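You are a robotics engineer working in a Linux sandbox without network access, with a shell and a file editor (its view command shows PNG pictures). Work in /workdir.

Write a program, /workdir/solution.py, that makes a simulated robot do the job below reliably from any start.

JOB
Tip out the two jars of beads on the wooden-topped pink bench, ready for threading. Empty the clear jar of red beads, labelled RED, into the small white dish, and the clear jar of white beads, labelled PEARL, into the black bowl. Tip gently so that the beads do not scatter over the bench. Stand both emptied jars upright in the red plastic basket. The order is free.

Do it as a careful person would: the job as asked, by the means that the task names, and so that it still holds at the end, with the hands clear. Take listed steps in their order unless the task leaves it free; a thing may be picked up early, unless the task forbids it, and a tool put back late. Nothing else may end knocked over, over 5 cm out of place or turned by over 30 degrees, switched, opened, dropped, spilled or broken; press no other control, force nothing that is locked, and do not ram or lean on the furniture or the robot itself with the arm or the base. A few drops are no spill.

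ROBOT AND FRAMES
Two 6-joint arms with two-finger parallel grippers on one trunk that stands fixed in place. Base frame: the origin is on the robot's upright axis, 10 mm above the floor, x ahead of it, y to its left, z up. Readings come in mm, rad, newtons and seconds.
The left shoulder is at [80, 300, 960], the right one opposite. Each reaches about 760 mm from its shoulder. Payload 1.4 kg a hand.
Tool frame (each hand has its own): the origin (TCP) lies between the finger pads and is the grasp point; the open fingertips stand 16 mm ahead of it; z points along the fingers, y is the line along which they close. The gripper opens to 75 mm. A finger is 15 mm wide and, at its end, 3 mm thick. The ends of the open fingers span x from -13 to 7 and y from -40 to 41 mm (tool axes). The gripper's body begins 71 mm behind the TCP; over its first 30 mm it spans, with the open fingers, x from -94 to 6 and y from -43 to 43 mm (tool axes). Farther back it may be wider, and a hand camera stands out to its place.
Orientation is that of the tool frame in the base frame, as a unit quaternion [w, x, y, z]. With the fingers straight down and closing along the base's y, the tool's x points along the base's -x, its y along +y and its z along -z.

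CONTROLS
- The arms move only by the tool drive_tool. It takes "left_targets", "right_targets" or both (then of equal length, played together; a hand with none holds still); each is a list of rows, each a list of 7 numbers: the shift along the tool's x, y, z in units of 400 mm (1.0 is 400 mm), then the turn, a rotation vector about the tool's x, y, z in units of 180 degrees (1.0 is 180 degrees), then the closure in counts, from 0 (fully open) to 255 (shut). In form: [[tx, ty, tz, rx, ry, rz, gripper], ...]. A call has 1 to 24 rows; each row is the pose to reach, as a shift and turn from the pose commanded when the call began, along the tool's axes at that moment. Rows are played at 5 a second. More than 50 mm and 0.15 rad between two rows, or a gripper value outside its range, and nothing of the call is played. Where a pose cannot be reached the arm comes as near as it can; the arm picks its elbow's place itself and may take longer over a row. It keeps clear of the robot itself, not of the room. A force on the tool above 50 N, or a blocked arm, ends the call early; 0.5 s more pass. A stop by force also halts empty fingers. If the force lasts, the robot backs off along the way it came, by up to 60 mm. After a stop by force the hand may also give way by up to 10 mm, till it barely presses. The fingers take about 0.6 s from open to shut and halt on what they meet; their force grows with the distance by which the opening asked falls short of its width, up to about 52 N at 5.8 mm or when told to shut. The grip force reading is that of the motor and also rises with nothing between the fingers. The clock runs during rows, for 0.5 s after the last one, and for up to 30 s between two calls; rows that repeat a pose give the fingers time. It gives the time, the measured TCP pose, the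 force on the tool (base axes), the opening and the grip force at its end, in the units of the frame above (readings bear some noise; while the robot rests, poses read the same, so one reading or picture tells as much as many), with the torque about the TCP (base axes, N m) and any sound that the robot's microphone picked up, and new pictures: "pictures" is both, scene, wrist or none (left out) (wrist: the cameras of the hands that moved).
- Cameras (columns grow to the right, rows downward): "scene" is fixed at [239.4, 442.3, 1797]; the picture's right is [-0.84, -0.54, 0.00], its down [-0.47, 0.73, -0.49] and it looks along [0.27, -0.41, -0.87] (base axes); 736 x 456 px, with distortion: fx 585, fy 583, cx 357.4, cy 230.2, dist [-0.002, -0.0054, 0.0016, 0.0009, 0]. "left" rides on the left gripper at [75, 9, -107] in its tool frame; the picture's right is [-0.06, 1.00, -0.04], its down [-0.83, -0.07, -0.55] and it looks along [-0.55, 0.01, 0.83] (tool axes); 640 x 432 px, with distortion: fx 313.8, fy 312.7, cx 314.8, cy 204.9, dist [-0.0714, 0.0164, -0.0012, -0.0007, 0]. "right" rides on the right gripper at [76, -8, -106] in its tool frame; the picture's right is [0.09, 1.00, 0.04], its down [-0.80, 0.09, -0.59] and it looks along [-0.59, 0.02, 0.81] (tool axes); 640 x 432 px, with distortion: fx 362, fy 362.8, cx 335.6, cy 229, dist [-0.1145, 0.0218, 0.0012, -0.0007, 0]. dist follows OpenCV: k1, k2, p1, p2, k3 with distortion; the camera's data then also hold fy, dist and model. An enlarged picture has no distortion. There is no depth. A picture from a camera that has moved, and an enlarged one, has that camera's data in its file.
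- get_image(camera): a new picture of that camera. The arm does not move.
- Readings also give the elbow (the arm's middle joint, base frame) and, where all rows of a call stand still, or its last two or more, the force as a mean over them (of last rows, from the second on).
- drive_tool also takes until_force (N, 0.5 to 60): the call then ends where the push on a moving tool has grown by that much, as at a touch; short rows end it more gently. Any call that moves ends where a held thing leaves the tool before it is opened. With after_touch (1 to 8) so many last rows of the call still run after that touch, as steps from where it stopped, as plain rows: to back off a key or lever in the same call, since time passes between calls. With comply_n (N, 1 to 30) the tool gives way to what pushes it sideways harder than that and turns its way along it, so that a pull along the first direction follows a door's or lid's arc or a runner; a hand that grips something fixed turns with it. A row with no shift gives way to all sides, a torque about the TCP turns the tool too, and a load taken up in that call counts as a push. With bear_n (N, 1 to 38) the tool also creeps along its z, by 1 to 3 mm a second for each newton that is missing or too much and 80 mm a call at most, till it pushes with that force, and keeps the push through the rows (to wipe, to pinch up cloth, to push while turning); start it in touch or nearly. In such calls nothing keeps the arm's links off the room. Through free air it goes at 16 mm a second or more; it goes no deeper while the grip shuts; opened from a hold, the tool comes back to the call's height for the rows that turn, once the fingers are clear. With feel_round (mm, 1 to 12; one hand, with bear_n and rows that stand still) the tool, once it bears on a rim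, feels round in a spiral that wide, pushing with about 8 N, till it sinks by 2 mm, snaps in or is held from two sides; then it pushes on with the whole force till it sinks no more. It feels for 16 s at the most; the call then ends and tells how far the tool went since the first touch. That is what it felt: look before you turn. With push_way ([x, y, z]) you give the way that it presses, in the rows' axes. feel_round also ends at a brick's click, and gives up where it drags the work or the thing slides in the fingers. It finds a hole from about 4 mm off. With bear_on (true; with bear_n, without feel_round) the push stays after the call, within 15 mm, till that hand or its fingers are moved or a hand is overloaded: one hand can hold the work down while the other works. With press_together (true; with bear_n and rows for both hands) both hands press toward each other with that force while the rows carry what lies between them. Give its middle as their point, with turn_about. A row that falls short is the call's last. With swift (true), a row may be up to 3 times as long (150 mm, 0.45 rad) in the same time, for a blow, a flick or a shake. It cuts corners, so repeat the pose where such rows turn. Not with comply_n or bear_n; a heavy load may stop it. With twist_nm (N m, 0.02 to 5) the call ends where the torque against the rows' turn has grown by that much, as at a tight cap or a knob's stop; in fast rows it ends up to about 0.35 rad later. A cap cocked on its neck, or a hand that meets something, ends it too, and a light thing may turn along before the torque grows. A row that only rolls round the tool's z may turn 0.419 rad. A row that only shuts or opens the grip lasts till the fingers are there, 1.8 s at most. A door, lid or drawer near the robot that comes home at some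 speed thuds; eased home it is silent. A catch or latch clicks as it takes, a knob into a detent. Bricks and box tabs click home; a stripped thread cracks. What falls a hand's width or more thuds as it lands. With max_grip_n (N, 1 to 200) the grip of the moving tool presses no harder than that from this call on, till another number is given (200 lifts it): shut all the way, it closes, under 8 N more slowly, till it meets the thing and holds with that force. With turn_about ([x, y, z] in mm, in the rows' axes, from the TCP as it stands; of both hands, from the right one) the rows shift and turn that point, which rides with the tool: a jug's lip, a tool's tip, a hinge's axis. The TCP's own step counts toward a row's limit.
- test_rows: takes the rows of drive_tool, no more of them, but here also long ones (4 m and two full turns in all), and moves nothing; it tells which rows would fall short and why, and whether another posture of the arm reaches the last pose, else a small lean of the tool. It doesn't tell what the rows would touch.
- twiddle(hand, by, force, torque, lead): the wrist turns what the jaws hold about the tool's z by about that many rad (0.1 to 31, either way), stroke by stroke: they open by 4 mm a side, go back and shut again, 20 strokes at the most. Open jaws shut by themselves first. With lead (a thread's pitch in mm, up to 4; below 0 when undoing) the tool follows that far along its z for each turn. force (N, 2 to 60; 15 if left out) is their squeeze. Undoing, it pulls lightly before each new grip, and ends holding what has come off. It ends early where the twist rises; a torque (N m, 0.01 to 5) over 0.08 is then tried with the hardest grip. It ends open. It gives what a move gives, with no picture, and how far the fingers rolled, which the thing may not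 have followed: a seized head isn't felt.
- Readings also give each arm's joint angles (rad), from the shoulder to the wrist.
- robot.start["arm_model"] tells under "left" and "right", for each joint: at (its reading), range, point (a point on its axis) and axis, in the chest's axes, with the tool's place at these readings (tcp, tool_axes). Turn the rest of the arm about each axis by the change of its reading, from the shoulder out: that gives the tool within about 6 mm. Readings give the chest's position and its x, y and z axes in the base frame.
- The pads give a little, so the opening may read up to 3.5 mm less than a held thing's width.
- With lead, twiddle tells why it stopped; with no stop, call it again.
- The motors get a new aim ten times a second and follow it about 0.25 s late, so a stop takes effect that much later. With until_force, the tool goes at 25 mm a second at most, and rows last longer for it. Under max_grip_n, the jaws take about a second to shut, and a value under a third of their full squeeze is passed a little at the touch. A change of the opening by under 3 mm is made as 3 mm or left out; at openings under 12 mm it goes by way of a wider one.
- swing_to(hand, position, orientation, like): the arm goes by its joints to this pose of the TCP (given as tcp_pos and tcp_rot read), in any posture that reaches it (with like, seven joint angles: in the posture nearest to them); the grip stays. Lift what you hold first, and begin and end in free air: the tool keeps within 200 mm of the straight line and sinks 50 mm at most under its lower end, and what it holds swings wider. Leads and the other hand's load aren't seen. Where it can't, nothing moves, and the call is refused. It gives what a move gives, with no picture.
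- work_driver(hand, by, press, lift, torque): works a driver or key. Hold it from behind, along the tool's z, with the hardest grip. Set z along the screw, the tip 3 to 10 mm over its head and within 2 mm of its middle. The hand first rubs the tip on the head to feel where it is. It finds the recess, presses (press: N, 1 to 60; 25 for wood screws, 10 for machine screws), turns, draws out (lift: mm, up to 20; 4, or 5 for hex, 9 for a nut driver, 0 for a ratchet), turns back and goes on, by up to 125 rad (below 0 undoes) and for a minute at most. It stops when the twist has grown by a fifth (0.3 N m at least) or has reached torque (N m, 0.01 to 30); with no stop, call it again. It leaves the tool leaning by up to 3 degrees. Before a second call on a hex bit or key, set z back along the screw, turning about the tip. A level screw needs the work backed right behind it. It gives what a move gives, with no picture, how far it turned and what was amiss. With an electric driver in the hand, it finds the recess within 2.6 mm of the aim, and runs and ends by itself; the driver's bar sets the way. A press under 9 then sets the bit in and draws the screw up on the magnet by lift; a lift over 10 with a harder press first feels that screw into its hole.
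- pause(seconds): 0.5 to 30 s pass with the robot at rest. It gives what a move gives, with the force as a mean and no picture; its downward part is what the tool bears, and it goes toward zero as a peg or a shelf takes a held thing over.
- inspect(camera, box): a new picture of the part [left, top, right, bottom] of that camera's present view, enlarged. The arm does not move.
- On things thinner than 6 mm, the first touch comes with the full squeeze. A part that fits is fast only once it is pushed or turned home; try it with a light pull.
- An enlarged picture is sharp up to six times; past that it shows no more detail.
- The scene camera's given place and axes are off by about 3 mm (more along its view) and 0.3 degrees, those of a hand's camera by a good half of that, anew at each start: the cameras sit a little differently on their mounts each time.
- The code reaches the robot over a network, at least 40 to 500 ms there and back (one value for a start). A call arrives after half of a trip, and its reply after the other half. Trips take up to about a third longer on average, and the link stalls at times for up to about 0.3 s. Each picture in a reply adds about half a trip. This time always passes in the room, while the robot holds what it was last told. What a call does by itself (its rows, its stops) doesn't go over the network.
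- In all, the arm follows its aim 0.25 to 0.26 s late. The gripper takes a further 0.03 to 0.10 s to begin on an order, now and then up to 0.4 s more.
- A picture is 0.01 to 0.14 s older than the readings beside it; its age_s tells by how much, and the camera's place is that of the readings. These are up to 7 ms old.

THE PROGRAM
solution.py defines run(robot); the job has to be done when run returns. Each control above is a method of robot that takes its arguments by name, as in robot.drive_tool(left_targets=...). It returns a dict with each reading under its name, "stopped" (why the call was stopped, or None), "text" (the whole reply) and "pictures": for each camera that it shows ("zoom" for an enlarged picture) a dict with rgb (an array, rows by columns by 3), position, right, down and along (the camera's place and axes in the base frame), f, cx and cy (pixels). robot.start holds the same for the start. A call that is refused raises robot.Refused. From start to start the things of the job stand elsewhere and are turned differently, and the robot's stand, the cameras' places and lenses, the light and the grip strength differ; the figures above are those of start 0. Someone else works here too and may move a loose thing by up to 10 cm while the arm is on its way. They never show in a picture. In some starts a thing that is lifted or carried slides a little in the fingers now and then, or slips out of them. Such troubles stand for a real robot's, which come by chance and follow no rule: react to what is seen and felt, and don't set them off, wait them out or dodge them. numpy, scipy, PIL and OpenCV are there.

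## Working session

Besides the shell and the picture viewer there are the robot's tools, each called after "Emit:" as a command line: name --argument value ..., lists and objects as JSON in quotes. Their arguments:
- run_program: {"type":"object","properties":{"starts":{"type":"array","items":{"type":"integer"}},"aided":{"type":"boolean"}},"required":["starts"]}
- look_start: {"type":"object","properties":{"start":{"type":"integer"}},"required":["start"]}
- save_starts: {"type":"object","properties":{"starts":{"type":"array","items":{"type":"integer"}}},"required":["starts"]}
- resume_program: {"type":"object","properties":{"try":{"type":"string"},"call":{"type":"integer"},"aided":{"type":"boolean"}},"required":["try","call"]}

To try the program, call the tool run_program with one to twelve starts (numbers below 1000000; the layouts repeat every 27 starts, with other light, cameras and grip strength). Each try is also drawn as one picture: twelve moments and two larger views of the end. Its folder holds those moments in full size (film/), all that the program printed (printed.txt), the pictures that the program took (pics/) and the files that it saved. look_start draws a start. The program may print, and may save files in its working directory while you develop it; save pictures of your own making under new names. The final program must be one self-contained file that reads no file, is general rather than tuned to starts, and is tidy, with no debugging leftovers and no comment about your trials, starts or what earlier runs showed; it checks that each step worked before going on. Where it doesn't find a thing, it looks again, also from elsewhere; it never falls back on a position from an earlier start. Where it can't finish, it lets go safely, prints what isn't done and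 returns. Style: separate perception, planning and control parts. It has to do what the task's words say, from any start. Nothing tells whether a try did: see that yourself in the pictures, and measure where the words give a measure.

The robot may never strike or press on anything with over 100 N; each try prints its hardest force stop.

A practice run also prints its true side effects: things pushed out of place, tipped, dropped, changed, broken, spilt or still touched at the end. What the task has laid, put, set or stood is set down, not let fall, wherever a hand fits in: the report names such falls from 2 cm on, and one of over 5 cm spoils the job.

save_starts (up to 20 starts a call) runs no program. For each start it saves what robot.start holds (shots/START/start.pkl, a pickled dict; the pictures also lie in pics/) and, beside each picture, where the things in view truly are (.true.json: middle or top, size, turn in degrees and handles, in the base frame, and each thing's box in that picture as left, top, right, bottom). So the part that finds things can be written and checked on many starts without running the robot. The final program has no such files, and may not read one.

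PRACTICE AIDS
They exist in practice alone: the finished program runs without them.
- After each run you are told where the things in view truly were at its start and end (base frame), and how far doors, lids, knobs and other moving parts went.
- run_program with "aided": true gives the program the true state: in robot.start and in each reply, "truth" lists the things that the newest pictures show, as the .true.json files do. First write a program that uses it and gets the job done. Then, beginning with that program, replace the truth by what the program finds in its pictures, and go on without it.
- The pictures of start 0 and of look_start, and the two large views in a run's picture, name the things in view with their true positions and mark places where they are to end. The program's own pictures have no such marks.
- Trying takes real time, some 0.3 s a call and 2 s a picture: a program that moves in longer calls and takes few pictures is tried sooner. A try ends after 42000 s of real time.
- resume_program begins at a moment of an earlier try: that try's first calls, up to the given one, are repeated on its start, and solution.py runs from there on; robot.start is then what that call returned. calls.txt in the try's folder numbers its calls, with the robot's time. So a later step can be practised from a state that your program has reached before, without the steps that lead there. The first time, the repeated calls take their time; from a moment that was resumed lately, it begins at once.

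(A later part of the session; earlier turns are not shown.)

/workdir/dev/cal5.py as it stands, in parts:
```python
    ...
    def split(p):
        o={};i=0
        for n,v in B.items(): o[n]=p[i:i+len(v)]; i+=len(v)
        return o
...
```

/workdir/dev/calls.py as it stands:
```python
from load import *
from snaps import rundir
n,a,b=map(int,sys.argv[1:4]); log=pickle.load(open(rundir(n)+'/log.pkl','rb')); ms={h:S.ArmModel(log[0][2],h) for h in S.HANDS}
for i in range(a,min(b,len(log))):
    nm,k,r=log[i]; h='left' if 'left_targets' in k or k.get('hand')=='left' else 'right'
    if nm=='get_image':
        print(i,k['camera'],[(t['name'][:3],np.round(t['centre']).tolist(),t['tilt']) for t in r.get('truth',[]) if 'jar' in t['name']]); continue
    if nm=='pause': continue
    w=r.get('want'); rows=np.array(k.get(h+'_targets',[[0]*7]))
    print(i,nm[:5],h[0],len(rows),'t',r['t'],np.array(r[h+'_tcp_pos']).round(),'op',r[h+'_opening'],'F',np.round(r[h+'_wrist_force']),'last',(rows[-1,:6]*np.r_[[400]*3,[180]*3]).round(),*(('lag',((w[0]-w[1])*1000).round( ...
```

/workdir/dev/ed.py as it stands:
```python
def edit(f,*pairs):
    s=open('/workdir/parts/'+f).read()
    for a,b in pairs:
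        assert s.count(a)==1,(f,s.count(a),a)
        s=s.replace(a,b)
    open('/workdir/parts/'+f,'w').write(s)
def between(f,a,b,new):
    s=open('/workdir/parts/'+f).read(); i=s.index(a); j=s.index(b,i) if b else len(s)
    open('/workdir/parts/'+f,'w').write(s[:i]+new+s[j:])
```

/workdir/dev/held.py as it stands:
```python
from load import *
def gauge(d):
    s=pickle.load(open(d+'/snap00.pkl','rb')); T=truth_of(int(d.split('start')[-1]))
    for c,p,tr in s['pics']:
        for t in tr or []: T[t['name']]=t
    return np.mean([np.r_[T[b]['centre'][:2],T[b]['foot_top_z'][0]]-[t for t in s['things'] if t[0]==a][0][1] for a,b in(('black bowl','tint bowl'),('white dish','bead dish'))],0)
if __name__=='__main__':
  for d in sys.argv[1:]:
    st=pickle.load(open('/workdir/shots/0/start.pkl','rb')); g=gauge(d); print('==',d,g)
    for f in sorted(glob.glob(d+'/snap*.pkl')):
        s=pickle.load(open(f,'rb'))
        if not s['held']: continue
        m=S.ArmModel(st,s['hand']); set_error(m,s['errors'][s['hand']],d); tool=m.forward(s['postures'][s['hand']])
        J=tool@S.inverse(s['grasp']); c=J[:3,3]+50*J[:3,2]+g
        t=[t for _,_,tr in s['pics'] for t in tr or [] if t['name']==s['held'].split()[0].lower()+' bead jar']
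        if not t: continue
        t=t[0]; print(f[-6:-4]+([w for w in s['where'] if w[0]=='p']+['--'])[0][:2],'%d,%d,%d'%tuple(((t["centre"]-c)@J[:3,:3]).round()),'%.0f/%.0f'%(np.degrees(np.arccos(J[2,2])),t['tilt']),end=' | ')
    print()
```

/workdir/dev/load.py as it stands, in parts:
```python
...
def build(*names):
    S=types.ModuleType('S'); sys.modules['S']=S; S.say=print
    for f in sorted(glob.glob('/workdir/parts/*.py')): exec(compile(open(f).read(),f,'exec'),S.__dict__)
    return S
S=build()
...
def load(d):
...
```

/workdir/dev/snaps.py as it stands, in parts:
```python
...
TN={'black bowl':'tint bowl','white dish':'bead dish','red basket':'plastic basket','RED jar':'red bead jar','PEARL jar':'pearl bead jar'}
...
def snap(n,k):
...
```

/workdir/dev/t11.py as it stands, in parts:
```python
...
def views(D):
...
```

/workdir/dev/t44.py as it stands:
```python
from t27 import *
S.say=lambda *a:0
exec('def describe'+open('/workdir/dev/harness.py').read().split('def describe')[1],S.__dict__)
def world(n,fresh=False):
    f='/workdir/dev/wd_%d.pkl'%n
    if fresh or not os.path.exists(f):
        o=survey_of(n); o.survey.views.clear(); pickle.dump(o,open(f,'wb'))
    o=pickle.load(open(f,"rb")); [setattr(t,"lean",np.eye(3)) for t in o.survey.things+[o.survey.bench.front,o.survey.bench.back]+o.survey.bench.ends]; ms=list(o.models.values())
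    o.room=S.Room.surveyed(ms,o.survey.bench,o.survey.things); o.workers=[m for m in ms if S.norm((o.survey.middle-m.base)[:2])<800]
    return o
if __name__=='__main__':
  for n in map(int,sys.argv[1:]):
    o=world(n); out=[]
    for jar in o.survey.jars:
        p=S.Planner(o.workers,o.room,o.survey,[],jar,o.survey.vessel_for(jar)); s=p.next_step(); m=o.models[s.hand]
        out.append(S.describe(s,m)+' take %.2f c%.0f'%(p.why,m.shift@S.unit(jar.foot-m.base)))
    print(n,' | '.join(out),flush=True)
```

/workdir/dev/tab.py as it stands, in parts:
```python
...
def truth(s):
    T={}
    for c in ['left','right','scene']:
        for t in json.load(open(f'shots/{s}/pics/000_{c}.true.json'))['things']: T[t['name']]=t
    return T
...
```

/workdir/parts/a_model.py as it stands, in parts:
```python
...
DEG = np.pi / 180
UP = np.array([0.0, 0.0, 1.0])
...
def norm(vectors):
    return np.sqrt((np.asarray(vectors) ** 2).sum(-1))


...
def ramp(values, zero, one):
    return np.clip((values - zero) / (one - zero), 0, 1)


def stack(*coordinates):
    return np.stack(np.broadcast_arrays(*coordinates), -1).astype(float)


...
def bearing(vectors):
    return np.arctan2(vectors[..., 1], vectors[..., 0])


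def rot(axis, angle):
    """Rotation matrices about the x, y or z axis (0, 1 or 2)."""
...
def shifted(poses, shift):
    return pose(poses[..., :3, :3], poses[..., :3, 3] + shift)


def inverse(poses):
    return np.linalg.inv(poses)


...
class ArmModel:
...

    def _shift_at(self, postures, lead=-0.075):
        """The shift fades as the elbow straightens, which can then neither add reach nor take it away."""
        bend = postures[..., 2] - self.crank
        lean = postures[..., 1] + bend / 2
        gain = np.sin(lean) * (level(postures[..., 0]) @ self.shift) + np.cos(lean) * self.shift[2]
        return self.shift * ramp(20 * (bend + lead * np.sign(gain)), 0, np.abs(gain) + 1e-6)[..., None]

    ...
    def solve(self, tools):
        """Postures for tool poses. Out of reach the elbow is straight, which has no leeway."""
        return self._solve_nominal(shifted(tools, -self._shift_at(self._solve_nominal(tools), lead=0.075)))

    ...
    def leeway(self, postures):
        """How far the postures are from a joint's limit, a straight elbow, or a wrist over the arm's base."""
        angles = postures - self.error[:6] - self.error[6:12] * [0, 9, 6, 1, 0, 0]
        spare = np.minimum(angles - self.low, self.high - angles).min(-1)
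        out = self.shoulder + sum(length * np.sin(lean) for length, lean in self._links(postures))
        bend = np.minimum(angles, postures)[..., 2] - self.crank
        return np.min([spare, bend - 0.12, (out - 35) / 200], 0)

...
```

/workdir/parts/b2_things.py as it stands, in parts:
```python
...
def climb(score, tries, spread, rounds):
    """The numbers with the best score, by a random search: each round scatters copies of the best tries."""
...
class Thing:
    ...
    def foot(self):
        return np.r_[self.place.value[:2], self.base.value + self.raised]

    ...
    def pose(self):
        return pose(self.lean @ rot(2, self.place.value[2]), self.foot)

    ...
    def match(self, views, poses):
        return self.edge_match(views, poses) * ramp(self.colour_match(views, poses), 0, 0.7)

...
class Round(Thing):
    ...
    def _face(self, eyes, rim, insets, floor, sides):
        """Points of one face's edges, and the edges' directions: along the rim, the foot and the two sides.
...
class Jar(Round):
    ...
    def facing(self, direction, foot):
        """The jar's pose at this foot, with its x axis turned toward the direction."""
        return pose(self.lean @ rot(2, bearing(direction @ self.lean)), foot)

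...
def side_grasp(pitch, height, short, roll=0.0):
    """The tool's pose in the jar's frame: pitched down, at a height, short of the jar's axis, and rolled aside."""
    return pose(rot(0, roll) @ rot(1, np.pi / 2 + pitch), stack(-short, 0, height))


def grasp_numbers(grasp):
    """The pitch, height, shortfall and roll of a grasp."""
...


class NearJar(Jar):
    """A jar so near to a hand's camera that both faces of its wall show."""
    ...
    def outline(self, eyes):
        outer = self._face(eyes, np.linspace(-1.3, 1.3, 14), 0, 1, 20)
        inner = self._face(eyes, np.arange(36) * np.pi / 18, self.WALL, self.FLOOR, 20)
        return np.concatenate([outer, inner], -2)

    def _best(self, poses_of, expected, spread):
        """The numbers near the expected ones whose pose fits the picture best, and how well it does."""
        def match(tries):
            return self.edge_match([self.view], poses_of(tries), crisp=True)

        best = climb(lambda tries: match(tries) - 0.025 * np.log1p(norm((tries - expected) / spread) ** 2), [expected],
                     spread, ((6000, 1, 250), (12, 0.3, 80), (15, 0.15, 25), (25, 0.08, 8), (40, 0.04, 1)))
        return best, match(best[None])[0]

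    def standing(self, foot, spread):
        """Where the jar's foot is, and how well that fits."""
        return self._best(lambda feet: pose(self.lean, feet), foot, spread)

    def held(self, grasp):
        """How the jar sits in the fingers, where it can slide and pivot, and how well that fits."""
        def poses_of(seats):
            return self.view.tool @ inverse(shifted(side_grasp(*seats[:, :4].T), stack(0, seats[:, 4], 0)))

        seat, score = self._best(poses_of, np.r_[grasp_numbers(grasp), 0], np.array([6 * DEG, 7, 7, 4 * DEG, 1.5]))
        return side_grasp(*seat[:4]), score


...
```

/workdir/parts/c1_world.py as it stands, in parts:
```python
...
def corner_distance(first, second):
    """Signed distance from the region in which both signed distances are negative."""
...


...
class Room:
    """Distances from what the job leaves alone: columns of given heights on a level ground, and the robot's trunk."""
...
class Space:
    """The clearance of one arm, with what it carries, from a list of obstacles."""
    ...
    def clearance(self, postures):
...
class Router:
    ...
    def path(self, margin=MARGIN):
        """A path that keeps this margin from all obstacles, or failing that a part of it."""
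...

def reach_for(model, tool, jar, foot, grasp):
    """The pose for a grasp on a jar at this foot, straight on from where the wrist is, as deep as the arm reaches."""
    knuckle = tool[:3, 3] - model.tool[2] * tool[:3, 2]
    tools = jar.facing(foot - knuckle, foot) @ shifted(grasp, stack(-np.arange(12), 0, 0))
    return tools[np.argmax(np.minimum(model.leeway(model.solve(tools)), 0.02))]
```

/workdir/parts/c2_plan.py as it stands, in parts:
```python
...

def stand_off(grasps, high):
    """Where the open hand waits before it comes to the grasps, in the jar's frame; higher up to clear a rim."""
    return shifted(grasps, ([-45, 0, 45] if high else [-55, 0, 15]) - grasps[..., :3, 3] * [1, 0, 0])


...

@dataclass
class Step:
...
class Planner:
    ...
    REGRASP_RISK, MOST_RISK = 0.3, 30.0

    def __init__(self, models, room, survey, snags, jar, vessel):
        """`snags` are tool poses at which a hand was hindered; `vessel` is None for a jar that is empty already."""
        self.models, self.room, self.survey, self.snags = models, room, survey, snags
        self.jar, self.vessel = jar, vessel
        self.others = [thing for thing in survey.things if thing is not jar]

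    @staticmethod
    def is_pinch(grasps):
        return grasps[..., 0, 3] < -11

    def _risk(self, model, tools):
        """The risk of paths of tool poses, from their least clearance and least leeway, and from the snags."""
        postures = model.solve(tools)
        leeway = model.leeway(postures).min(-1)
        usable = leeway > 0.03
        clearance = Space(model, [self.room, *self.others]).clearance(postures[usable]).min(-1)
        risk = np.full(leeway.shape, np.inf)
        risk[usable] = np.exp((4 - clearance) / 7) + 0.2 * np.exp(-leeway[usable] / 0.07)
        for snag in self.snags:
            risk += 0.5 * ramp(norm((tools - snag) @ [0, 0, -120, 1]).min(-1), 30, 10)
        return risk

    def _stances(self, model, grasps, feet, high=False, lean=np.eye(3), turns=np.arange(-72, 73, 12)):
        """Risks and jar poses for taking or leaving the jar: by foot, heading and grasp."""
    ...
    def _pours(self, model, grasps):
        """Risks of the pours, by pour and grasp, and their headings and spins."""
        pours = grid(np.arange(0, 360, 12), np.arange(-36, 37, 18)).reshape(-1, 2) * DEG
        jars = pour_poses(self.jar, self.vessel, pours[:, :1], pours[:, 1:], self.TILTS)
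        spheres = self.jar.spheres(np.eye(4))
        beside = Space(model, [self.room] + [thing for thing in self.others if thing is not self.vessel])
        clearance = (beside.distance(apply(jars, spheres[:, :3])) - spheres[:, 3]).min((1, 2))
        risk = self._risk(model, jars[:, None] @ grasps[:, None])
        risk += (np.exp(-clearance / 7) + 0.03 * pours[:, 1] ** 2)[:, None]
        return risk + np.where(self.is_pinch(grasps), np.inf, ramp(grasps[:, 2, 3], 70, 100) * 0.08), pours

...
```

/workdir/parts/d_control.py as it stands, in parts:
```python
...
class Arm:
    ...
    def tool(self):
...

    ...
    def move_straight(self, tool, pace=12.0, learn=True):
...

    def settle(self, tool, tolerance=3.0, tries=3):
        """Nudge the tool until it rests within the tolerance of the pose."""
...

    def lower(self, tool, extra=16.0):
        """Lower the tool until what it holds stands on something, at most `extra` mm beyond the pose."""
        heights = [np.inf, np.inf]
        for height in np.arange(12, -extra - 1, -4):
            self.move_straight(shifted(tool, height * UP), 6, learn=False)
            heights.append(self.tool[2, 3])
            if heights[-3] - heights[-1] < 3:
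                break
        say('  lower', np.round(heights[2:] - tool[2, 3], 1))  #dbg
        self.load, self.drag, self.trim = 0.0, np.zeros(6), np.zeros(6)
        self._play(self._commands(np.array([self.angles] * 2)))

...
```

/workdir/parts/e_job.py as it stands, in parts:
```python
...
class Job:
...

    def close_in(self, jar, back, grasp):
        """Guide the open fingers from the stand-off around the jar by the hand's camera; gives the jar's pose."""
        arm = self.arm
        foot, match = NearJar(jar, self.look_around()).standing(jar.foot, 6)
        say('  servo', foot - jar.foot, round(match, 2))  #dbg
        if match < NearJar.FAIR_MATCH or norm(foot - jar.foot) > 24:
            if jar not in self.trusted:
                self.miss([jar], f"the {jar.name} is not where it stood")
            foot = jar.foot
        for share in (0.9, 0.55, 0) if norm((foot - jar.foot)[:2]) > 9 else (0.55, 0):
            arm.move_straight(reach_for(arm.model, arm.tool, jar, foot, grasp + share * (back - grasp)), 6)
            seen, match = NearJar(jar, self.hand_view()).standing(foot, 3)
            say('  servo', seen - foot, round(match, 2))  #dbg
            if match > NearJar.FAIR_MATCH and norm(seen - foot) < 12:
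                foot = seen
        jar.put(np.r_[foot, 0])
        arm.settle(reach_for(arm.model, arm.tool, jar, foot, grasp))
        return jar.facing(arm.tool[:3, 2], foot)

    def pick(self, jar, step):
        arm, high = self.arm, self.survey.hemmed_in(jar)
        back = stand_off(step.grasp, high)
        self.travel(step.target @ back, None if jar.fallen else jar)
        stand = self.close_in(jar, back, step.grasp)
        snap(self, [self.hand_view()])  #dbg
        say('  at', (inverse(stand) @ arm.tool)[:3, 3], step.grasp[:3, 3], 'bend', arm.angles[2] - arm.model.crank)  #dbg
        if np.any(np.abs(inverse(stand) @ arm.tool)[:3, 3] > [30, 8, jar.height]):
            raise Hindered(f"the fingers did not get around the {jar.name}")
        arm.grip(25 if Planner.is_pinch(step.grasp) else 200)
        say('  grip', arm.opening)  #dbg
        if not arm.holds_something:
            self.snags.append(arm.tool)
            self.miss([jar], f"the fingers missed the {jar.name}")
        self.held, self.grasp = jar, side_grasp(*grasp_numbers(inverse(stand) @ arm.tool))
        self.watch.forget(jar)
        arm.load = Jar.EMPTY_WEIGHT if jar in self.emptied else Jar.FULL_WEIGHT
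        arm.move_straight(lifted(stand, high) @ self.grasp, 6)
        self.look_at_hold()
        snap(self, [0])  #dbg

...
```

```bash
cd /workdir/dev && cat > t47.py <<'EOF'
from t44 import *
o=world(213); jar=o.survey.jars[0]; z0=jar.foot[2]
class Box:
    def distance(s,p):
        l=np.abs(p-[625,14,0])-[21,35,0]; return S.corner_distance(S.corner_distance(l[...,0],l[...,1]),p[...,2]-z0-125)
class Ground:
    def distance(s,p): return p[...,2]-z0
b=o.survey.bench; c=b.cells; i0,j0=((np.array([580,-50])-S.Room.LOW[:2])/6).astype(int)
print(c[i0,j0],c[i0+16,j0+22]); print(b.clutter[i0:i0+17,j0:j0+23].astype(int))
for h,m in o.models.items():
  for s in (18,22,25,28):
    out=[]
    for p in (0,3,6,9,12,15):
        best=None
        for y in range(-60,61,1):
            g=S.side_grasp(p*S.DEG,93,s); J=S.pose(S.rot(2,S.bearing(jar.foot-m.base)+y*S.DEG),[773,5,z0]); q=m.solve(J@g)
            if m.leeway(q)<.03: continue
            cl=S.Space(m,[Box()]).clearance(q)
            if best is None or cl>best[0]: best=(cl,y,S.Space(m,[Box()]).clearance(m.solve(J@S.stand_off(g,False))),S.Space(m,[Ground()]).clearance(q),S.Space(m,[o.room]).clearance(q))
        if best: out.append('p%d:'%p+'%.0f y%d b%.0f g%.0f m%.0f'%best)
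    print(h,s,' | '.join(out))
EOF
python3 t47.py
```

```text
[576.  -52.  854.1] [672.   80.  854.1]
[[  0   0   0   0   0   0   0   0   0   0   0   0   0   0   0   0   0   0   0   0   0   0   0]
 [  0   0   0   0   0   0   0   0   0   0   0 155 155 155   0   0   0   0   0   0   0   0   0]
 [  0   0   0   0   0   0   0   0 155 155 155 155 155 155 155   0   0   0   0   0   0   0   0]
 [  0   0   0   0   0   0 162 162 162 162 162 155 155 155 155 147   0   0   0   0   0   0   0]
 [  0   0   0   0   0  10 162 162 162 162 162 155 147 147 155 155 139  10   0   0   0   0   0]
 [  0   0   0   0  10 132 155 162 162 155 155 155 147 155 155 155 139  72   0   0   0   0   0]
 [  0   0   0   0  10 139 147 155 155 155 155 155 147 155 155 155 139 116   0   0   0   0   0]
 [  0   0   0   0 100 139 147 155 155 147 155 155 147 155 155 155 139 116  10   0   0   0   0]
 [  0   0   0   0 124 139 147 147 147 147 147 147 147 147 147 147 139 132  10   0   0   0   0]
 [  0   0   0   0 124 132 147 147 147 147 147 147 147 147 147 147 139 132  10   0   0   0   0]
 [  0   0   0   0 116 132 139 139 139 139 139 139 139 139 139 139 139 132  10   0   0   0   0]
 [  0   0   0   0  10 132 139 139 139 139 139 139 139 139 139 139 139 132  10   0   0   0   0]
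 [  0   0   0   0   0  10 132 132 132 132 132 132 132 132 132 132 132  30  10   0   0   0   0]
 [  0   0   0   0   0  10  85 108 116 116 116 116 116 116 116 116 100  24  10   0   0   0   0]
 [  0   0   0   0   0   0  30  78  85 100 108 108 108 108 108  93  54  24  10   0   0   0   0]
 [  0   0   0   0   0   0  10  48  60  60  66  93  93  93  78  78  48  10  10   0   0   0   0]
 [  0   0   0   0   0   0  10  12  36  48  48  54  54  48  66  66  36  10   0   0   0   0   0]]
left 18 p0:19 y-24 b-5 g-14 m-14 | p3:19 y-22 b-7 g-7 m-13 | p6:19 y-19 b-9 g0 m-11 | p9:17 y-15 b-11 g7 m1 | p12:13 y-7 b-11 g15 m3
left 22 p0:18 y-26 b-1 g-13 m-19 | p3:17 y-24 b-5 g-7 m-19 | p6:17 y-22 b-7 g0 m-13 | p9:16 y-18 b-9 g7 m-0 | p12:12 y-12 b-10 g15 m3
left 25 p0:16 y-27 b1 g-14 m-19 | p3:16 y-26 b-1 g-7 m-19 | p6:15 y-23 b-6 g0 m-13 | p9:14 y-20 b-8 g7 m-0 | p12:12 y-15 b-9 g15 m-1 | p15:9 y-7 b-8 g22 m-3
left 28 p0:15 y-29 b5 g-14 m-14 | p3:14 y-27 b1 g-7 m-13 | p6:14 y-25 b-3 g0 m-11 | p9:13 y-22 b-6 g7 m-5 | p12:12 y-18 b-7 g15 m-1 | p15:8 y-11 b-7 g22 m-3
right 18 p0:19 y22 b7 g-15 m-15 | p3:19 y20 b2 g-8 m-8 | p6:18 y16 b-7 g-1 m-1 | p9:15 y11 b-12 g6 m2
right 22 p0:17 y24 b11 g-15 m-15 | p3:16 y22 b7 g-8 m-8 | p6:16 y19 b-0 g-1 m-1 | p9:15 y15 b-9 g6 m4 | p12:11 y8 b-10 g13 m4
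right 25 p0:16 y25 b13 g-15 m-15 | p3:15 y24 b11 g-8 m-8 | p6:14 y21 b4 g-1 m-1 | p9:14 y17 b-5 g6 m1 | p12:12 y12 b-9 g13 m0
right 28 p0:16 y27 b16 g-15 m-15 | p3:14 y25 b13 g-8 m-8 | p6:13 y23 b9 g-1 m-1 | p9:12 y19 b-0 g6 m2 | p12:11 y14 b-9 g13 m0 | p15:5 y5 b-7 g21 m-1
```

```bash
cd /workdir/dev && cat > /tmp/e7.py <<'EOF'
from ed import *
between('c2_plan.py','def stand_off(','@dataclass','''def is_pinch(grasps):
    return grasps[..., 0, 3] < -11


def stand_off(grasps, high):
    """Where the open hand waits before it comes to the grasps, in the jar's frame; higher up to clear a rim."""
    back = [-45, 0, 45] if high else np.where(is_pinch(grasps)[..., None], [-38, 0, 22], [-55, 0, 15])
    return shifted(grasps, back - grasps[..., :3, 3] * [1, 0, 0])


def lifted(stands, high):
    """The poses to which jars are lifted from these; higher up to clear a rim."""
    return shifted(stands, (80 if high else 25) * UP - 7 * stands[..., :3, 0])


''')
edit('c2_plan.py',('''    @staticmethod
    def is_pinch(grasps):
        return grasps[..., 0, 3] < -11

''',''),
('''        clearance = Space(model, [self.room, *self.others]).clearance(postures[usable]).min(-1)
''','''        doubt = norm(model.shift - model.shift_at(postures[usable])) / 3
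        clearance = (Space(model, [self.room, *self.others]).clearance(postures[usable]) - doubt).min(-1)
'''))
between('c1_world.py','def reach_for(',None,'''def reach_for(model, stand, grasp):
    """The tool's pose for a grasp on a jar in this pose, as deep as the arm reaches."""
    tools = stand @ shifted(grasp, stack(-np.arange(12), 0, 0))
    return tools[np.argmax(np.minimum(model.leeway(model.solve(tools)), 0.02))]
''')
edit('e_job.py',
('''    def close_in(self, jar, back, grasp):
        """Guide the open fingers from the stand-off around the jar by the hand's camera; gives the jar's pose."""
        arm = self.arm
''','''    def close_in(self, jar, step, back):
        """Guide the open fingers from the stand-off around the jar by the hand's camera; gives the jar's pose."""
        arm, grasp = self.arm, step.grasp
'''),
('''        for share in (0.9, 0.55, 0) if norm((foot - jar.foot)[:2]) > 9 else (0.55, 0):
            arm.move_straight(reach_for(arm.model, arm.tool, jar, foot, grasp + share * (back - grasp)), 6)
''','''        for share in (0.9, 0.6, 0.3, 0) if norm((foot - jar.foot)[:2]) > 6 else (0.6, 0.3, 0):
            stand = pose(step.target[:3, :3], foot)
            arm.move_straight(reach_for(arm.model, stand, grasp + share * (back - grasp)), 6)
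'''),
('''        arm.settle(reach_for(arm.model, arm.tool, jar, foot, grasp))
''','''        knuckle = arm.tool[:3, 3] - arm.model.tool[2] * arm.tool[:3, 2]
        arm.settle(reach_for(arm.model, jar.facing(foot - knuckle, foot), grasp))
'''),
('self.close_in(jar, back, step.grasp)','self.close_in(jar, step, back)'))
import glob
for f in glob.glob('/workdir/parts/*.py'):
    s=open(f).read(); open(f,'w').write(s.replace('Planner.is_pinch','is_pinch').replace('self.is_pinch','is_pinch').replace('_shift_at','shift_at'))
EOF
PYTHONPATH=. python3 /tmp/e7.py; (python3 t44.py 213 186 159 78 209 > /tmp/a.txt & python3 t44.py 203 56 110 129 182 212 > /tmp/b.txt; wait); cat /tmp/a.txt /tmp/b.txt; sed -n '/STEP 170/,/STEP 207/p' ../runs/015_start214/dbg.txt | cut -c1-100; python3 held.py ../runs/015_start214
```

```text
213 pick l 5.35 p15 h92 s22 r770 y0 @772,5 take 3.32 c2 | pick r 0.36 p20 h88 s0 r685 y-18 @723,-128 take 0.12 c15
186 pick l 5.36 p12 h92 s22 r772 y-12 @773,4 take 3.23 c5 | pick r 0.52 p20 h88 s0 r686 y-21 @725,-129 take 0.24 c22
159 pick l 5.87 p12 h92 s22 r771 y-12 @772,6 take 3.64 c4 | pick r 0.58 p20 h88 s0 r686 y-24 @724,-126 take 0.30 c18
78 pick l 6.06 p15 h92 s22 r771 y-3 @771,2 take 3.97 c1 | pick r 1.25 p21 h92 s18 r683 y-42 @722,-130 take 0.45 c21
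209 pick l 14.32 p6 h92 s28 r794 y-6 @778,-39 take 11.36 c9 | pick l 0.79 p15 h88 s0 r680 y0 @722,144 take 0.11 c8
203 pick l 1.56 p15 h88 s0 r697 y-39 @701,24 take 1.20 c8 | pick l 1.25 p21 h92 s18 r748 y-6 @794,156 take 0.04 c8
56 pick l 3.97 p9 h92 s22 r752 y-27 @809,228 take 2.61 c-15 | pick l 1.11 p15 h88 s0 r702 y27 @749,164 take 0.40 c-15
110 pick l 3.19 p9 h92 s22 r746 y-30 @802,230 take 2.03 c-15 | pick l 1.39 p15 h88 s0 r696 y27 @743,166 take 0.70 c-15
129 pick r 1.40 p30 h88 s0 r684 y15 @683,-18 take 0.36 c2 | pick l 2.68 p12 h92 s18 r773 y0 @796,63 take 0.80 c5
182 pick r 1.52 p15 h92 s22 r762 y-9 @776,-40 take 0.62 c-10 | pick l 1.05 p20 h88 s0 r679 y0 @721,143 take 0.07 c8
212 pick l 1.19 p15 h88 s0 r745 y0 @789,143 take 0.36 c21 | pick r 0.76 p21 h92 s12 r717 y-9 @740,-71 take 0.02 c2
 759 STEP 170 RED jar pour l 0.98 p30 h65 s-1 [ 48. -18.][]
 759 route 40.0 [20. 34.] 9
 789   seat [ 4.78 -1.79  0.34 -1.03] 0.23 69.1
 791   snap 26 173
 791   left? white dish 0.51 0.51 [ 0.24 -0.19]
 809   seat [ 2.94  3.64 -1.96 -0.13] 0.25 69.4
 812   snap 27 178
 812   left? white dish 0.57 0.56 [-1.29  0.44]
 824   seat [-0.18 -6.14 -1.24 -0.16] 0.21 69.1
 826   snap 28 181
 826   left? white dish 0.19 0.2 [14.04 30.11]
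 869   seat [ 4.39  5.77 -3.13  2.69] 0.23 69.1
 869   snap 29 188
 869   tilt 122.06408186379714
 888   speckle white dish 0.062205262
 893 STEP 192 RED jar set down l 0.41 p42 h66 s-7 r607 y36 @602,28
 894 route 40.0 [17. 19.] 9
 913   seat [-0.57 -0.43  1.56 -1.18] 0.17 69.1
 915   snap 30 194
 927   seat [-0.16  6.54  1.35 -0.05] 0.21 69.1
 929   snap 31 198
 939   lower [18.9 19.2 18.3]
 942   snap 32 203
 953   snap 33 206
 953   stands [-2.9  -2.02 -0.52] 0.32 aim [-2.7   1.74  0.52]
 955 STEP 207 RED jar pick r 0.03 p40 h88 s0 r635 y3 @605,26
== ../runs/015_start214 [-1.51  2.03 -0.02]
03pi 0,0,2 2/1 | 04po -3,-1,0 43/43 | 05po -2,0,-1 42/42 | 06po -1,0,-1 74/74 | 07po 0,0,-1 125/125 | 12pi -1,-1,-1 1/0 | 13pu -3,0,-3 6/5 | 14pu 0,0,0 1/1 | 15pu 1,0,-1 1/1 | 20pi 0,1,4 0/0 | 25pi 2,0,3 0/1 | 26po 3,-1,-31 15/12 | 27po 1,-2,-27 37/36 | 28po 2,-2,-33 75/73 | 29po 1,-1,-28 122/123 | 30pu 3,-1,-27 18/19 | 31pu 1,-1,-20 1/2 | 32pu 0,-2,-18 2/1 | 37pi 1,0,-1 0/2 | 38pu -4,0,-1 5/6 | 39pu -1,0,-1 1/2 | 40pu 0,-1,0 2/2 | 
```

```bash
cd /workdir/dev && python3 snaps.py 3 0.8 214:25 214:26 214:27 214:28 214:29 214:31; python3 calls.py 214 166 174;  python3 held.py ../runs/015_start{190,203,209,212,213}
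```

```text
166 left [('red', [647.0, 208.0, 902.0], 0), ('pea', [463.0, -233.0, 906.0], 0)]
167 drive l 7 t 342.4 [647. 210. 925.] op 69.4 F [-5.  0.  0.] last [ 0. -0.  0. -0. -0. -0.] 
168 drive l 6 t 344.1 [632. 210. 955.] op 68.6 F [ 5. -0. -2.] last [-37.  -5. -37.   0.  -3.   0.] lag [ -1.   5.  10. -17.  -2.   1.] trim [ 0.  2.  1. -4. -2.  1.] bend 1.42 
169 left [('red', [631.0, 212.0, 932.0], 1), ('pea', [463.0, -233.0, 906.0], 0)]
170 drive l 12 t 353.8 [ 547.   38. 1044.] op 69.1 F [-8.  4. -5.] last [ -47. -184.  -83.   -5.   24.  -24.] lag [ -1. -13.  31. -12.   2.  -3.] trim [-0.  1.  6. -4. -1. -0.] bend 0.38 
171 drive l 11 t 356.6 [ 478.  -71. 1085.] op 69.1 F [ 9. -5.  3.] last [  55. -106.  -69.   15.   -2.   22.] lag [ -1.  28. -28.   2.   2.  -3.] trim [-1.  8.  5. -9. -0. -2.] bend 0.20 
172 left [('red', [469.0, -73.0, 1032.0], 12), ('pea', [463.0, -233.0, 906.0], 0)]
173 scene [('red', [469.0, -73.0, 1032.0], 12), ('pea', [463.0, -233.0, 906.0], 0)]
== ../runs/015_start190 [ 1.42 -2.45  3.15]
03pi 3,0,1 0/1 | 04po 0,2,1 6/6 | 05po 0,-1,0 45/45 | 06po 1,-1,0 74/75 | 07po 3,-1,1 125/126 | 12pi 1,0,-2 0/1 | 13pu -1,2,-1 6/6 | 14pu 1,3,-2 1/1 | 15pu 2,4,0 0/2 | 20pi 0,0,0 0/0 | 21pu 1,2,1 1/1 | 25pi 1,3,2 0/0 | 26po 3,3,0 43/42 | 27po 3,1,-1 45/45 | 28po 4,1,1 75/75 | 29po 4,-1,5 126/125 | 30pu -2,-4,-2 6/6 | 31pu -1,3,-4 1/1 | 32pu 0,3,-4 1/1 | 
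== ../runs/015_start203 [-0.22 -0.86 -1.42]
03pi -3,0,2 0/1 | 04po -3,-1,0 37/36 | 05po -3,-1,-1 46/45 | 06po -5,0,-2 73/72 | 07po -3,-1,-3 125/125 | 12pi -2,-1,-1 88/88 | 13pu -1,-2,0 9/8 | 14pu -2,-2,0 2/1 | 15pu -2,-2,0 1/2 | 24pi -5,1,2 1/0 | 25pu 0,0,3 2/2 | 26pu -2,-1,3 2/1 | 27pu -2,1,0 1/1 | 32pi -1,1,2 1/1 | 33po -6,0,-1 46/46 | 34po -5,0,0 45/45 | 35po -5,0,-2 75/74 | 36po -4,0,-3 125/124 | 37pu -3,2,-1 4/5 | 38pu -3,2,0 1/1 | 39pu -2,1,0 0/1 | 
== ../runs/015_start209 [0.15 0.75 0.94]
03pi -2,1,0 0/1 | 04po -3,0,-1 25/24 | 05po -4,0,-1 45/45 | 06po -4,-1,-2 75/74 | 07po -3,0,-1 125/125 | 12pi -1,0,0 1/1 | 13pu -1,-4,-3 5/6 | 14pu -3,-2,-3 1/1 | 15pu -4,-1,-4 2/1 | 20pi -2,-1,0 1/0 | 25pi 0,-1,1 1/0 | 26po -2,-1,-2 16/16 | 27po -3,0,-4 46/45 | 28po -2,1,-2 75/74 | 29po -3,1,-2 126/125 | 30pu -5,-2,-3 13/13 | 31pu -3,-4,-4 0/0 | 32pu -3,-1,-4 1/1 | 
== ../runs/015_start212 [-0.73  1.48 -0.36]
03pi 0,3,7 1/0 | 04pu 1,3,4 0/0 | 09pi -1,0,4 0/0 | 10po -4,-4,-3 17/16 | 11po -5,1,-3 46/45 | 12po -2,-1,-1 74/73 | 13po -5,1,-5 126/125 | 18pi 0,2,4 1/1 | 19pu -1,1,1 1/1 | 20pu -1,0,-1 0/1 | 21pu 0,0,-1 2/1 | 26pi -2,7,4 1/0 | 27po -5,0,4 22/22 | 28po -6,1,-2 45/44 | 29po -7,1,-2 72/72 | 30po -6,1,-6 125/125 | 31pu -7,0,1 5/5 | 32pu -5,-1,-1 0/1 | 33pu -4,0,0 1/3 | 38pi -1,1,1 1/1 | 39pu -1,1,-2 4/4 | 40pu 1,0,-1 0/0 | 41pu 3,0,-2 2/2 | 
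== ../runs/015_start213 [ 0.63  0.36 -0.1 ]
03pi 1,0,7 1/0 | 04po 5,6,5 42/43 | 05po -3,3,2 45/46 | 06po -5,0,-3 75/75 | 07po -3,-1,-8 125/126 | 08pu -1,-1,0 24/24 | 09pu 0,1,-1 2/1 | 10pu 1,1,1 2/2 | 15pi 2,11,4 0/1 | 16pu 4,-1,7 1/1 | 23pi -4,4,4 1/1 | 24pu -3,-1,2 4/2 | 25pu 0,-2,2 1/1 | 26pu 0,-1,2 1/2 | 31pi -1,-1,-2 2/0 | 32po -2,-2,-2 41/40 | 33po -1,-2,-3 46/45 | 34po 1,-1,-1 74/74 | 35po 1,-2,1 125/125 | 36pu -3,-4,-2 6/6 | 37pu -3,-2,-5 1/1 | 38pu -2,-2,-5 1/3 | 
```

View /workdir/dev/v.png

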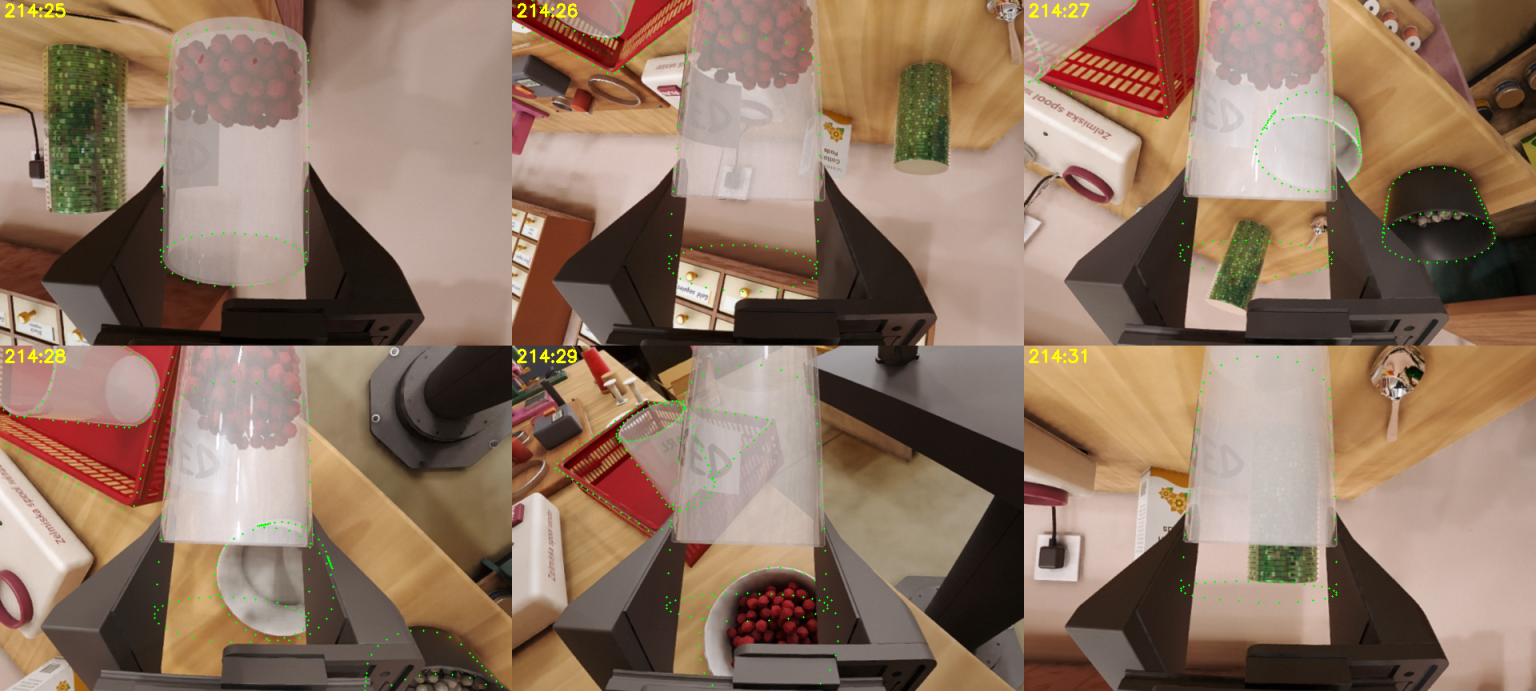

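```bash
cd /workdir/dev && cat > t48.py <<'EOF'
from snaps import *
import os
def cases():
    f='/workdir/dev/holds.pkl'
    if not os.path.exists(f):
        C=[]
        for d in sorted(glob.glob('/workdir/runs/01[45]_start*')):
            n=int(d.split('start')[-1]); g=gauge(d)
            for p in sorted(glob.glob(d+'/snap*.pkl')):
                k=int(p[-6:-4]); s=pickle.load(open(p,'rb'))
                if s['held'] and any(c!='scene' for c,_,_ in s['pics']): C.append((n,k))
        pickle.dump(C,open(f,'wb'))
    return pickle.load(open(f,'rb'))
C=cases(); part=int(sys.argv[1]); step=int(sys.argv[2]); R=[]; t0=time.time()
for n,k in (C[::step]+[(214,k) for k in range(26,33)])[part::2]:
    o=snap(n,k); v=o.views[-1]; g=gauge(o.dir); t=o.truth.get(TN[o.held.name])
    if not t: continue
    row=[]
    for dh,dp in ((0,0),(-26,7)):
        if dh and n==214 and 26<=k<=32: dh=0
        g0=S.side_grasp(*(S.grasp_numbers(o.grasp)+[dp*S.DEG,dh,0,0]))
        gr,m=S.NearJar(o.held,v).held(g0); J=v.tool@S.inverse(gr); e=(t['centre']-(J@[0,0,50,1])[:3]-g)@J[:3,:3]; row+=[*e,m,np.degrees(np.arccos(J[2,2]))-t['tilt']]
    R.append(row)
    if max(abs(row[2]),abs(row[7]),abs(row[0]),abs(row[5]))>8: print(n,k,o.where[-2:],np.array(row),flush=True)
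R=np.array(R); print(len(R),'rms',np.sqrt((R**2).mean(0)),'min m',np.sort(R[:,3])[:5],'t',(time.time()-t0)/len(R))
EOF
cat > /tmp/e8.py <<'EOF'
from ed import *
edit('b2_things.py',('''    def _best(self, poses_of, expected, spread):
        """The numbers near the expected ones whose pose fits the picture best, and how well it does."""''',
'''    def _best(self, poses_of, guesses, spread):
        """The numbers near the guesses, of which the first is the likeliest, that fit the picture best, and how well."""'''),
('''        best = climb(lambda tries: match(tries) - 0.025 * np.log1p(norm((tries - expected) / spread) ** 2), [expected],
                     spread, ((6000, 1, 250), (12, 0.3, 80), (15, 0.15, 25), (25, 0.08, 8), (40, 0.04, 1)))''',
'''        best = climb(lambda tries: match(tries) - 0.02 * np.log1p(norm((tries - guesses[0]) / spread) ** 2), guesses,
                     spread, ((3500, 1, 400), (12, 0.3, 120), (15, 0.15, 25), (25, 0.08, 8), (40, 0.04, 1)))'''),
('pose(self.lean, feet), foot, spread)','pose(self.lean, feet), [foot], spread)'),
('''        seat, score = self._best(poses_of, np.r_[grasp_numbers(grasp), 0], np.array([6 * DEG, 7, 7, 4 * DEG, 1.5]))
''','''        pitch, height, short, roll = grasp_numbers(grasp)
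        guesses = stack(pitch, np.r_[height, np.arange(height + 12, self.height + 5, 12)], short, roll, 0)
        seat, score = self._best(poses_of, guesses, np.array([6 * DEG, 9, 7, 4 * DEG, 1.5]))
'''))
EOF
PYTHONPATH=. python3 /tmp/e8.py; (python3 t48.py 0 2 > /tmp/a.txt 2>&1 & python3 t48.py 1 2 > /tmp/b.txt 2>&1; wait); cat /tmp/a.txt /tmp/b.txt
```

```text
186 11 ['take_step', 'put_down'] [  3.54   0.87  -2.44   0.24  -1.31  -6.88   0.53 -40.72   0.21   7.83]
214 15 ['take_step', 'put_down'] [  0.79  -0.72  -1.06   0.28  -0.16   0.6    0.55 -30.69   0.24   5.83]
54 rms [2.41 1.52 2.24 0.34 0.87 2.51 1.49 7.29 0.34 1.81] min m [0.23 0.23 0.24 0.24 0.27] t 1.490738617049323
179 9 ['put_down', 'look_around'] [ -4.27   0.92  -7.29   0.27  -0.88  -1.8    0.17 -31.05   0.23   2.04]
203 37 ['travel', 'look_around'] [  0.28   1.92 -15.39   0.28  -0.05   0.11   1.94 -15.4    0.28   0.05]
209 32 ['take_step', 'put_down'] [-1.79  0.53 48.81  0.33  9.21 -3.95 -2.24 -5.7   0.22  4.65]
213 25 ['put_down', 'look_around'] [ -0.17  -1.35  -1.21   0.31  -0.35  -1.43  -0.83 -24.32   0.29   4.55]
54 rms [2.26 2.26 7.47 0.32 1.47 2.16 2.29 6.35 0.32 1.3 ] min m [0.22 0.23 0.23 0.24 0.25] t 1.5059218804041545
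```

```bash
cd /workdir/dev && python3 snaps.py 3 0.8 186:11 214:15 179:9 203:37 209:32 213:25
```

```text
(no output)
```

View /workdir/dev/v.png

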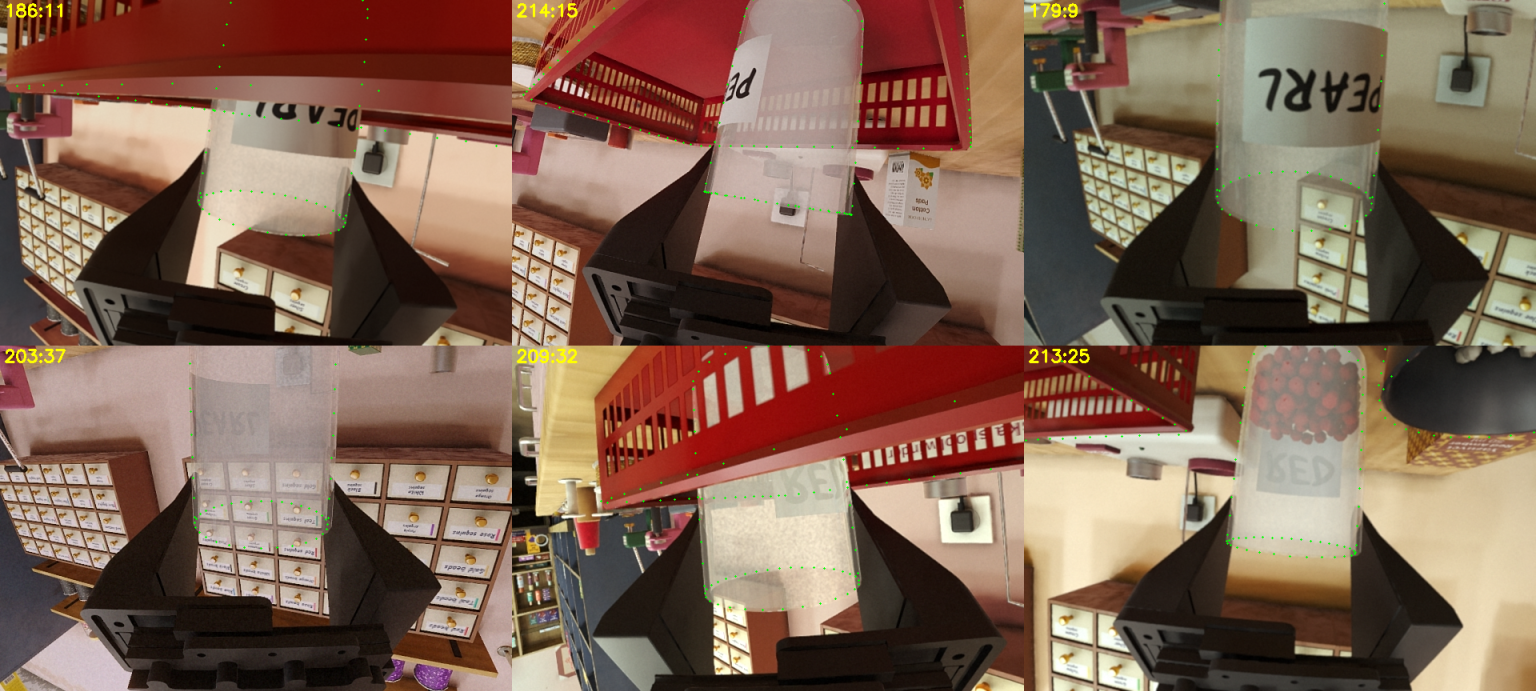

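```bash
cd /workdir/dev && sed -i "s/    if not t: continue/    if not t or o.where[-1]=='put_down': continue/" t48.py && cat > /tmp/e9.py <<'EOF'
from ed import *
edit('b2_things.py',('''        """The numbers near the guesses, of which the first is the likeliest, that fit the picture best, and how well."""''',
'''        """The numbers that fit the picture best, and how well. The first of the guesses is the likeliest."""'''),
('match(tries) - 0.02 * np','match(tries) - 0.015 * np'),
('np.r_[height, np.arange(height + 12, self.height + 5, 12)]','np.r_[height, 65, 77, 89, 100]'),
('''        outer = self._face(eyes, np.linspace(-1.3, 1.3, 14), 0, 1, 20)''','''        outer = self._face(eyes, np.linspace(-1.3, 1.3, 24), 0, 1, 20)'''))
EOF
PYTHONPATH=. python3 /tmp/e9.py; (python3 t48.py 0 1 > /tmp/a.txt 2>&1 & python3 t48.py 1 1 > /tmp/b.txt 2>&1; wait); cat /tmp/a.txt /tmp/b.txt
```

```text
203 37 ['travel', 'look_around'] [ -1.22   1.71 -16.39   0.27   0.07  -2.04   2.16 -18.07   0.27  -0.75]
213 25 ['put_down', 'look_around'] [  0.06  -1.59  -0.99   0.31  -0.32  -1.66  -0.83 -24.34   0.29   4.84]
97 rms [2.33 1.96 2.99 0.34 0.8  2.36 1.95 3.95 0.34 0.96] min m [0.23 0.23 0.24 0.24 0.24] t 2.170615154443328
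190 13 ['travel', 'look_around'] [-1.39  1.11 -0.85  0.24 -0.02 -4.73  0.82 28.41  0.29 -0.53]
203 4 ['travel', 'look_around'] [ -3.54  -1.06   0.17   0.27   1.13   0.55  -1.06 -12.61   0.28   1.31]
203 38 ['put_down', 'look_around'] [ -5.1    1.97  -1.93   0.25  -0.54  -3.04   1.94 -13.67   0.25   1.27]
212 29 ['pour', 'look_around'] [-7.84  1.19 -1.96  0.43  0.02 -8.16  1.22 -2.13  0.42  0.16]
212 39 ['travel', 'look_around'] [-1.18 -0.53 -3.28  0.35 -0.4  -7.06 -0.67  9.26  0.34  1.75]
214 12 ['take_step', 'pick'] [ -1.63  -1.03  -0.18   0.24   0.13   2.65   1.03 -30.61   0.24   5.74]
214 14 ['put_down', 'look_around'] [  0.35  -0.05  -0.12   0.26  -0.36  -0.38   1.64 -25.47   0.26   5.36]
82 rms [2.85 1.65 2.19 0.34 0.78 2.85 1.68 6.27 0.34 1.17] min m [0.23 0.24 0.24 0.25 0.25] t 2.190637562333084
```

```bash
cd /workdir/dev && cat > /tmp/e10.py <<'EOF'
from ed import *
edit('d_control.py',('extra=16.0','extra=24.0'))
edit('c2_plan.py',('''        return risk + np.where(is_pinch(grasps), np.inf, ramp(grasps[:, 2, 3], 70, 100) * 0.08), pours''',
'''        near_rim = np.interp(self.jar.height - grasps[:, 2, 3], [0, 7, 30], [1, 0.06, 0])
        return risk + np.where(is_pinch(grasps), np.inf, near_rim), pours'''))
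EOF
PYTHONPATH=. python3 /tmp/e10.py; cd ..; ./build.sh
```

```text
2063 solution.py
```

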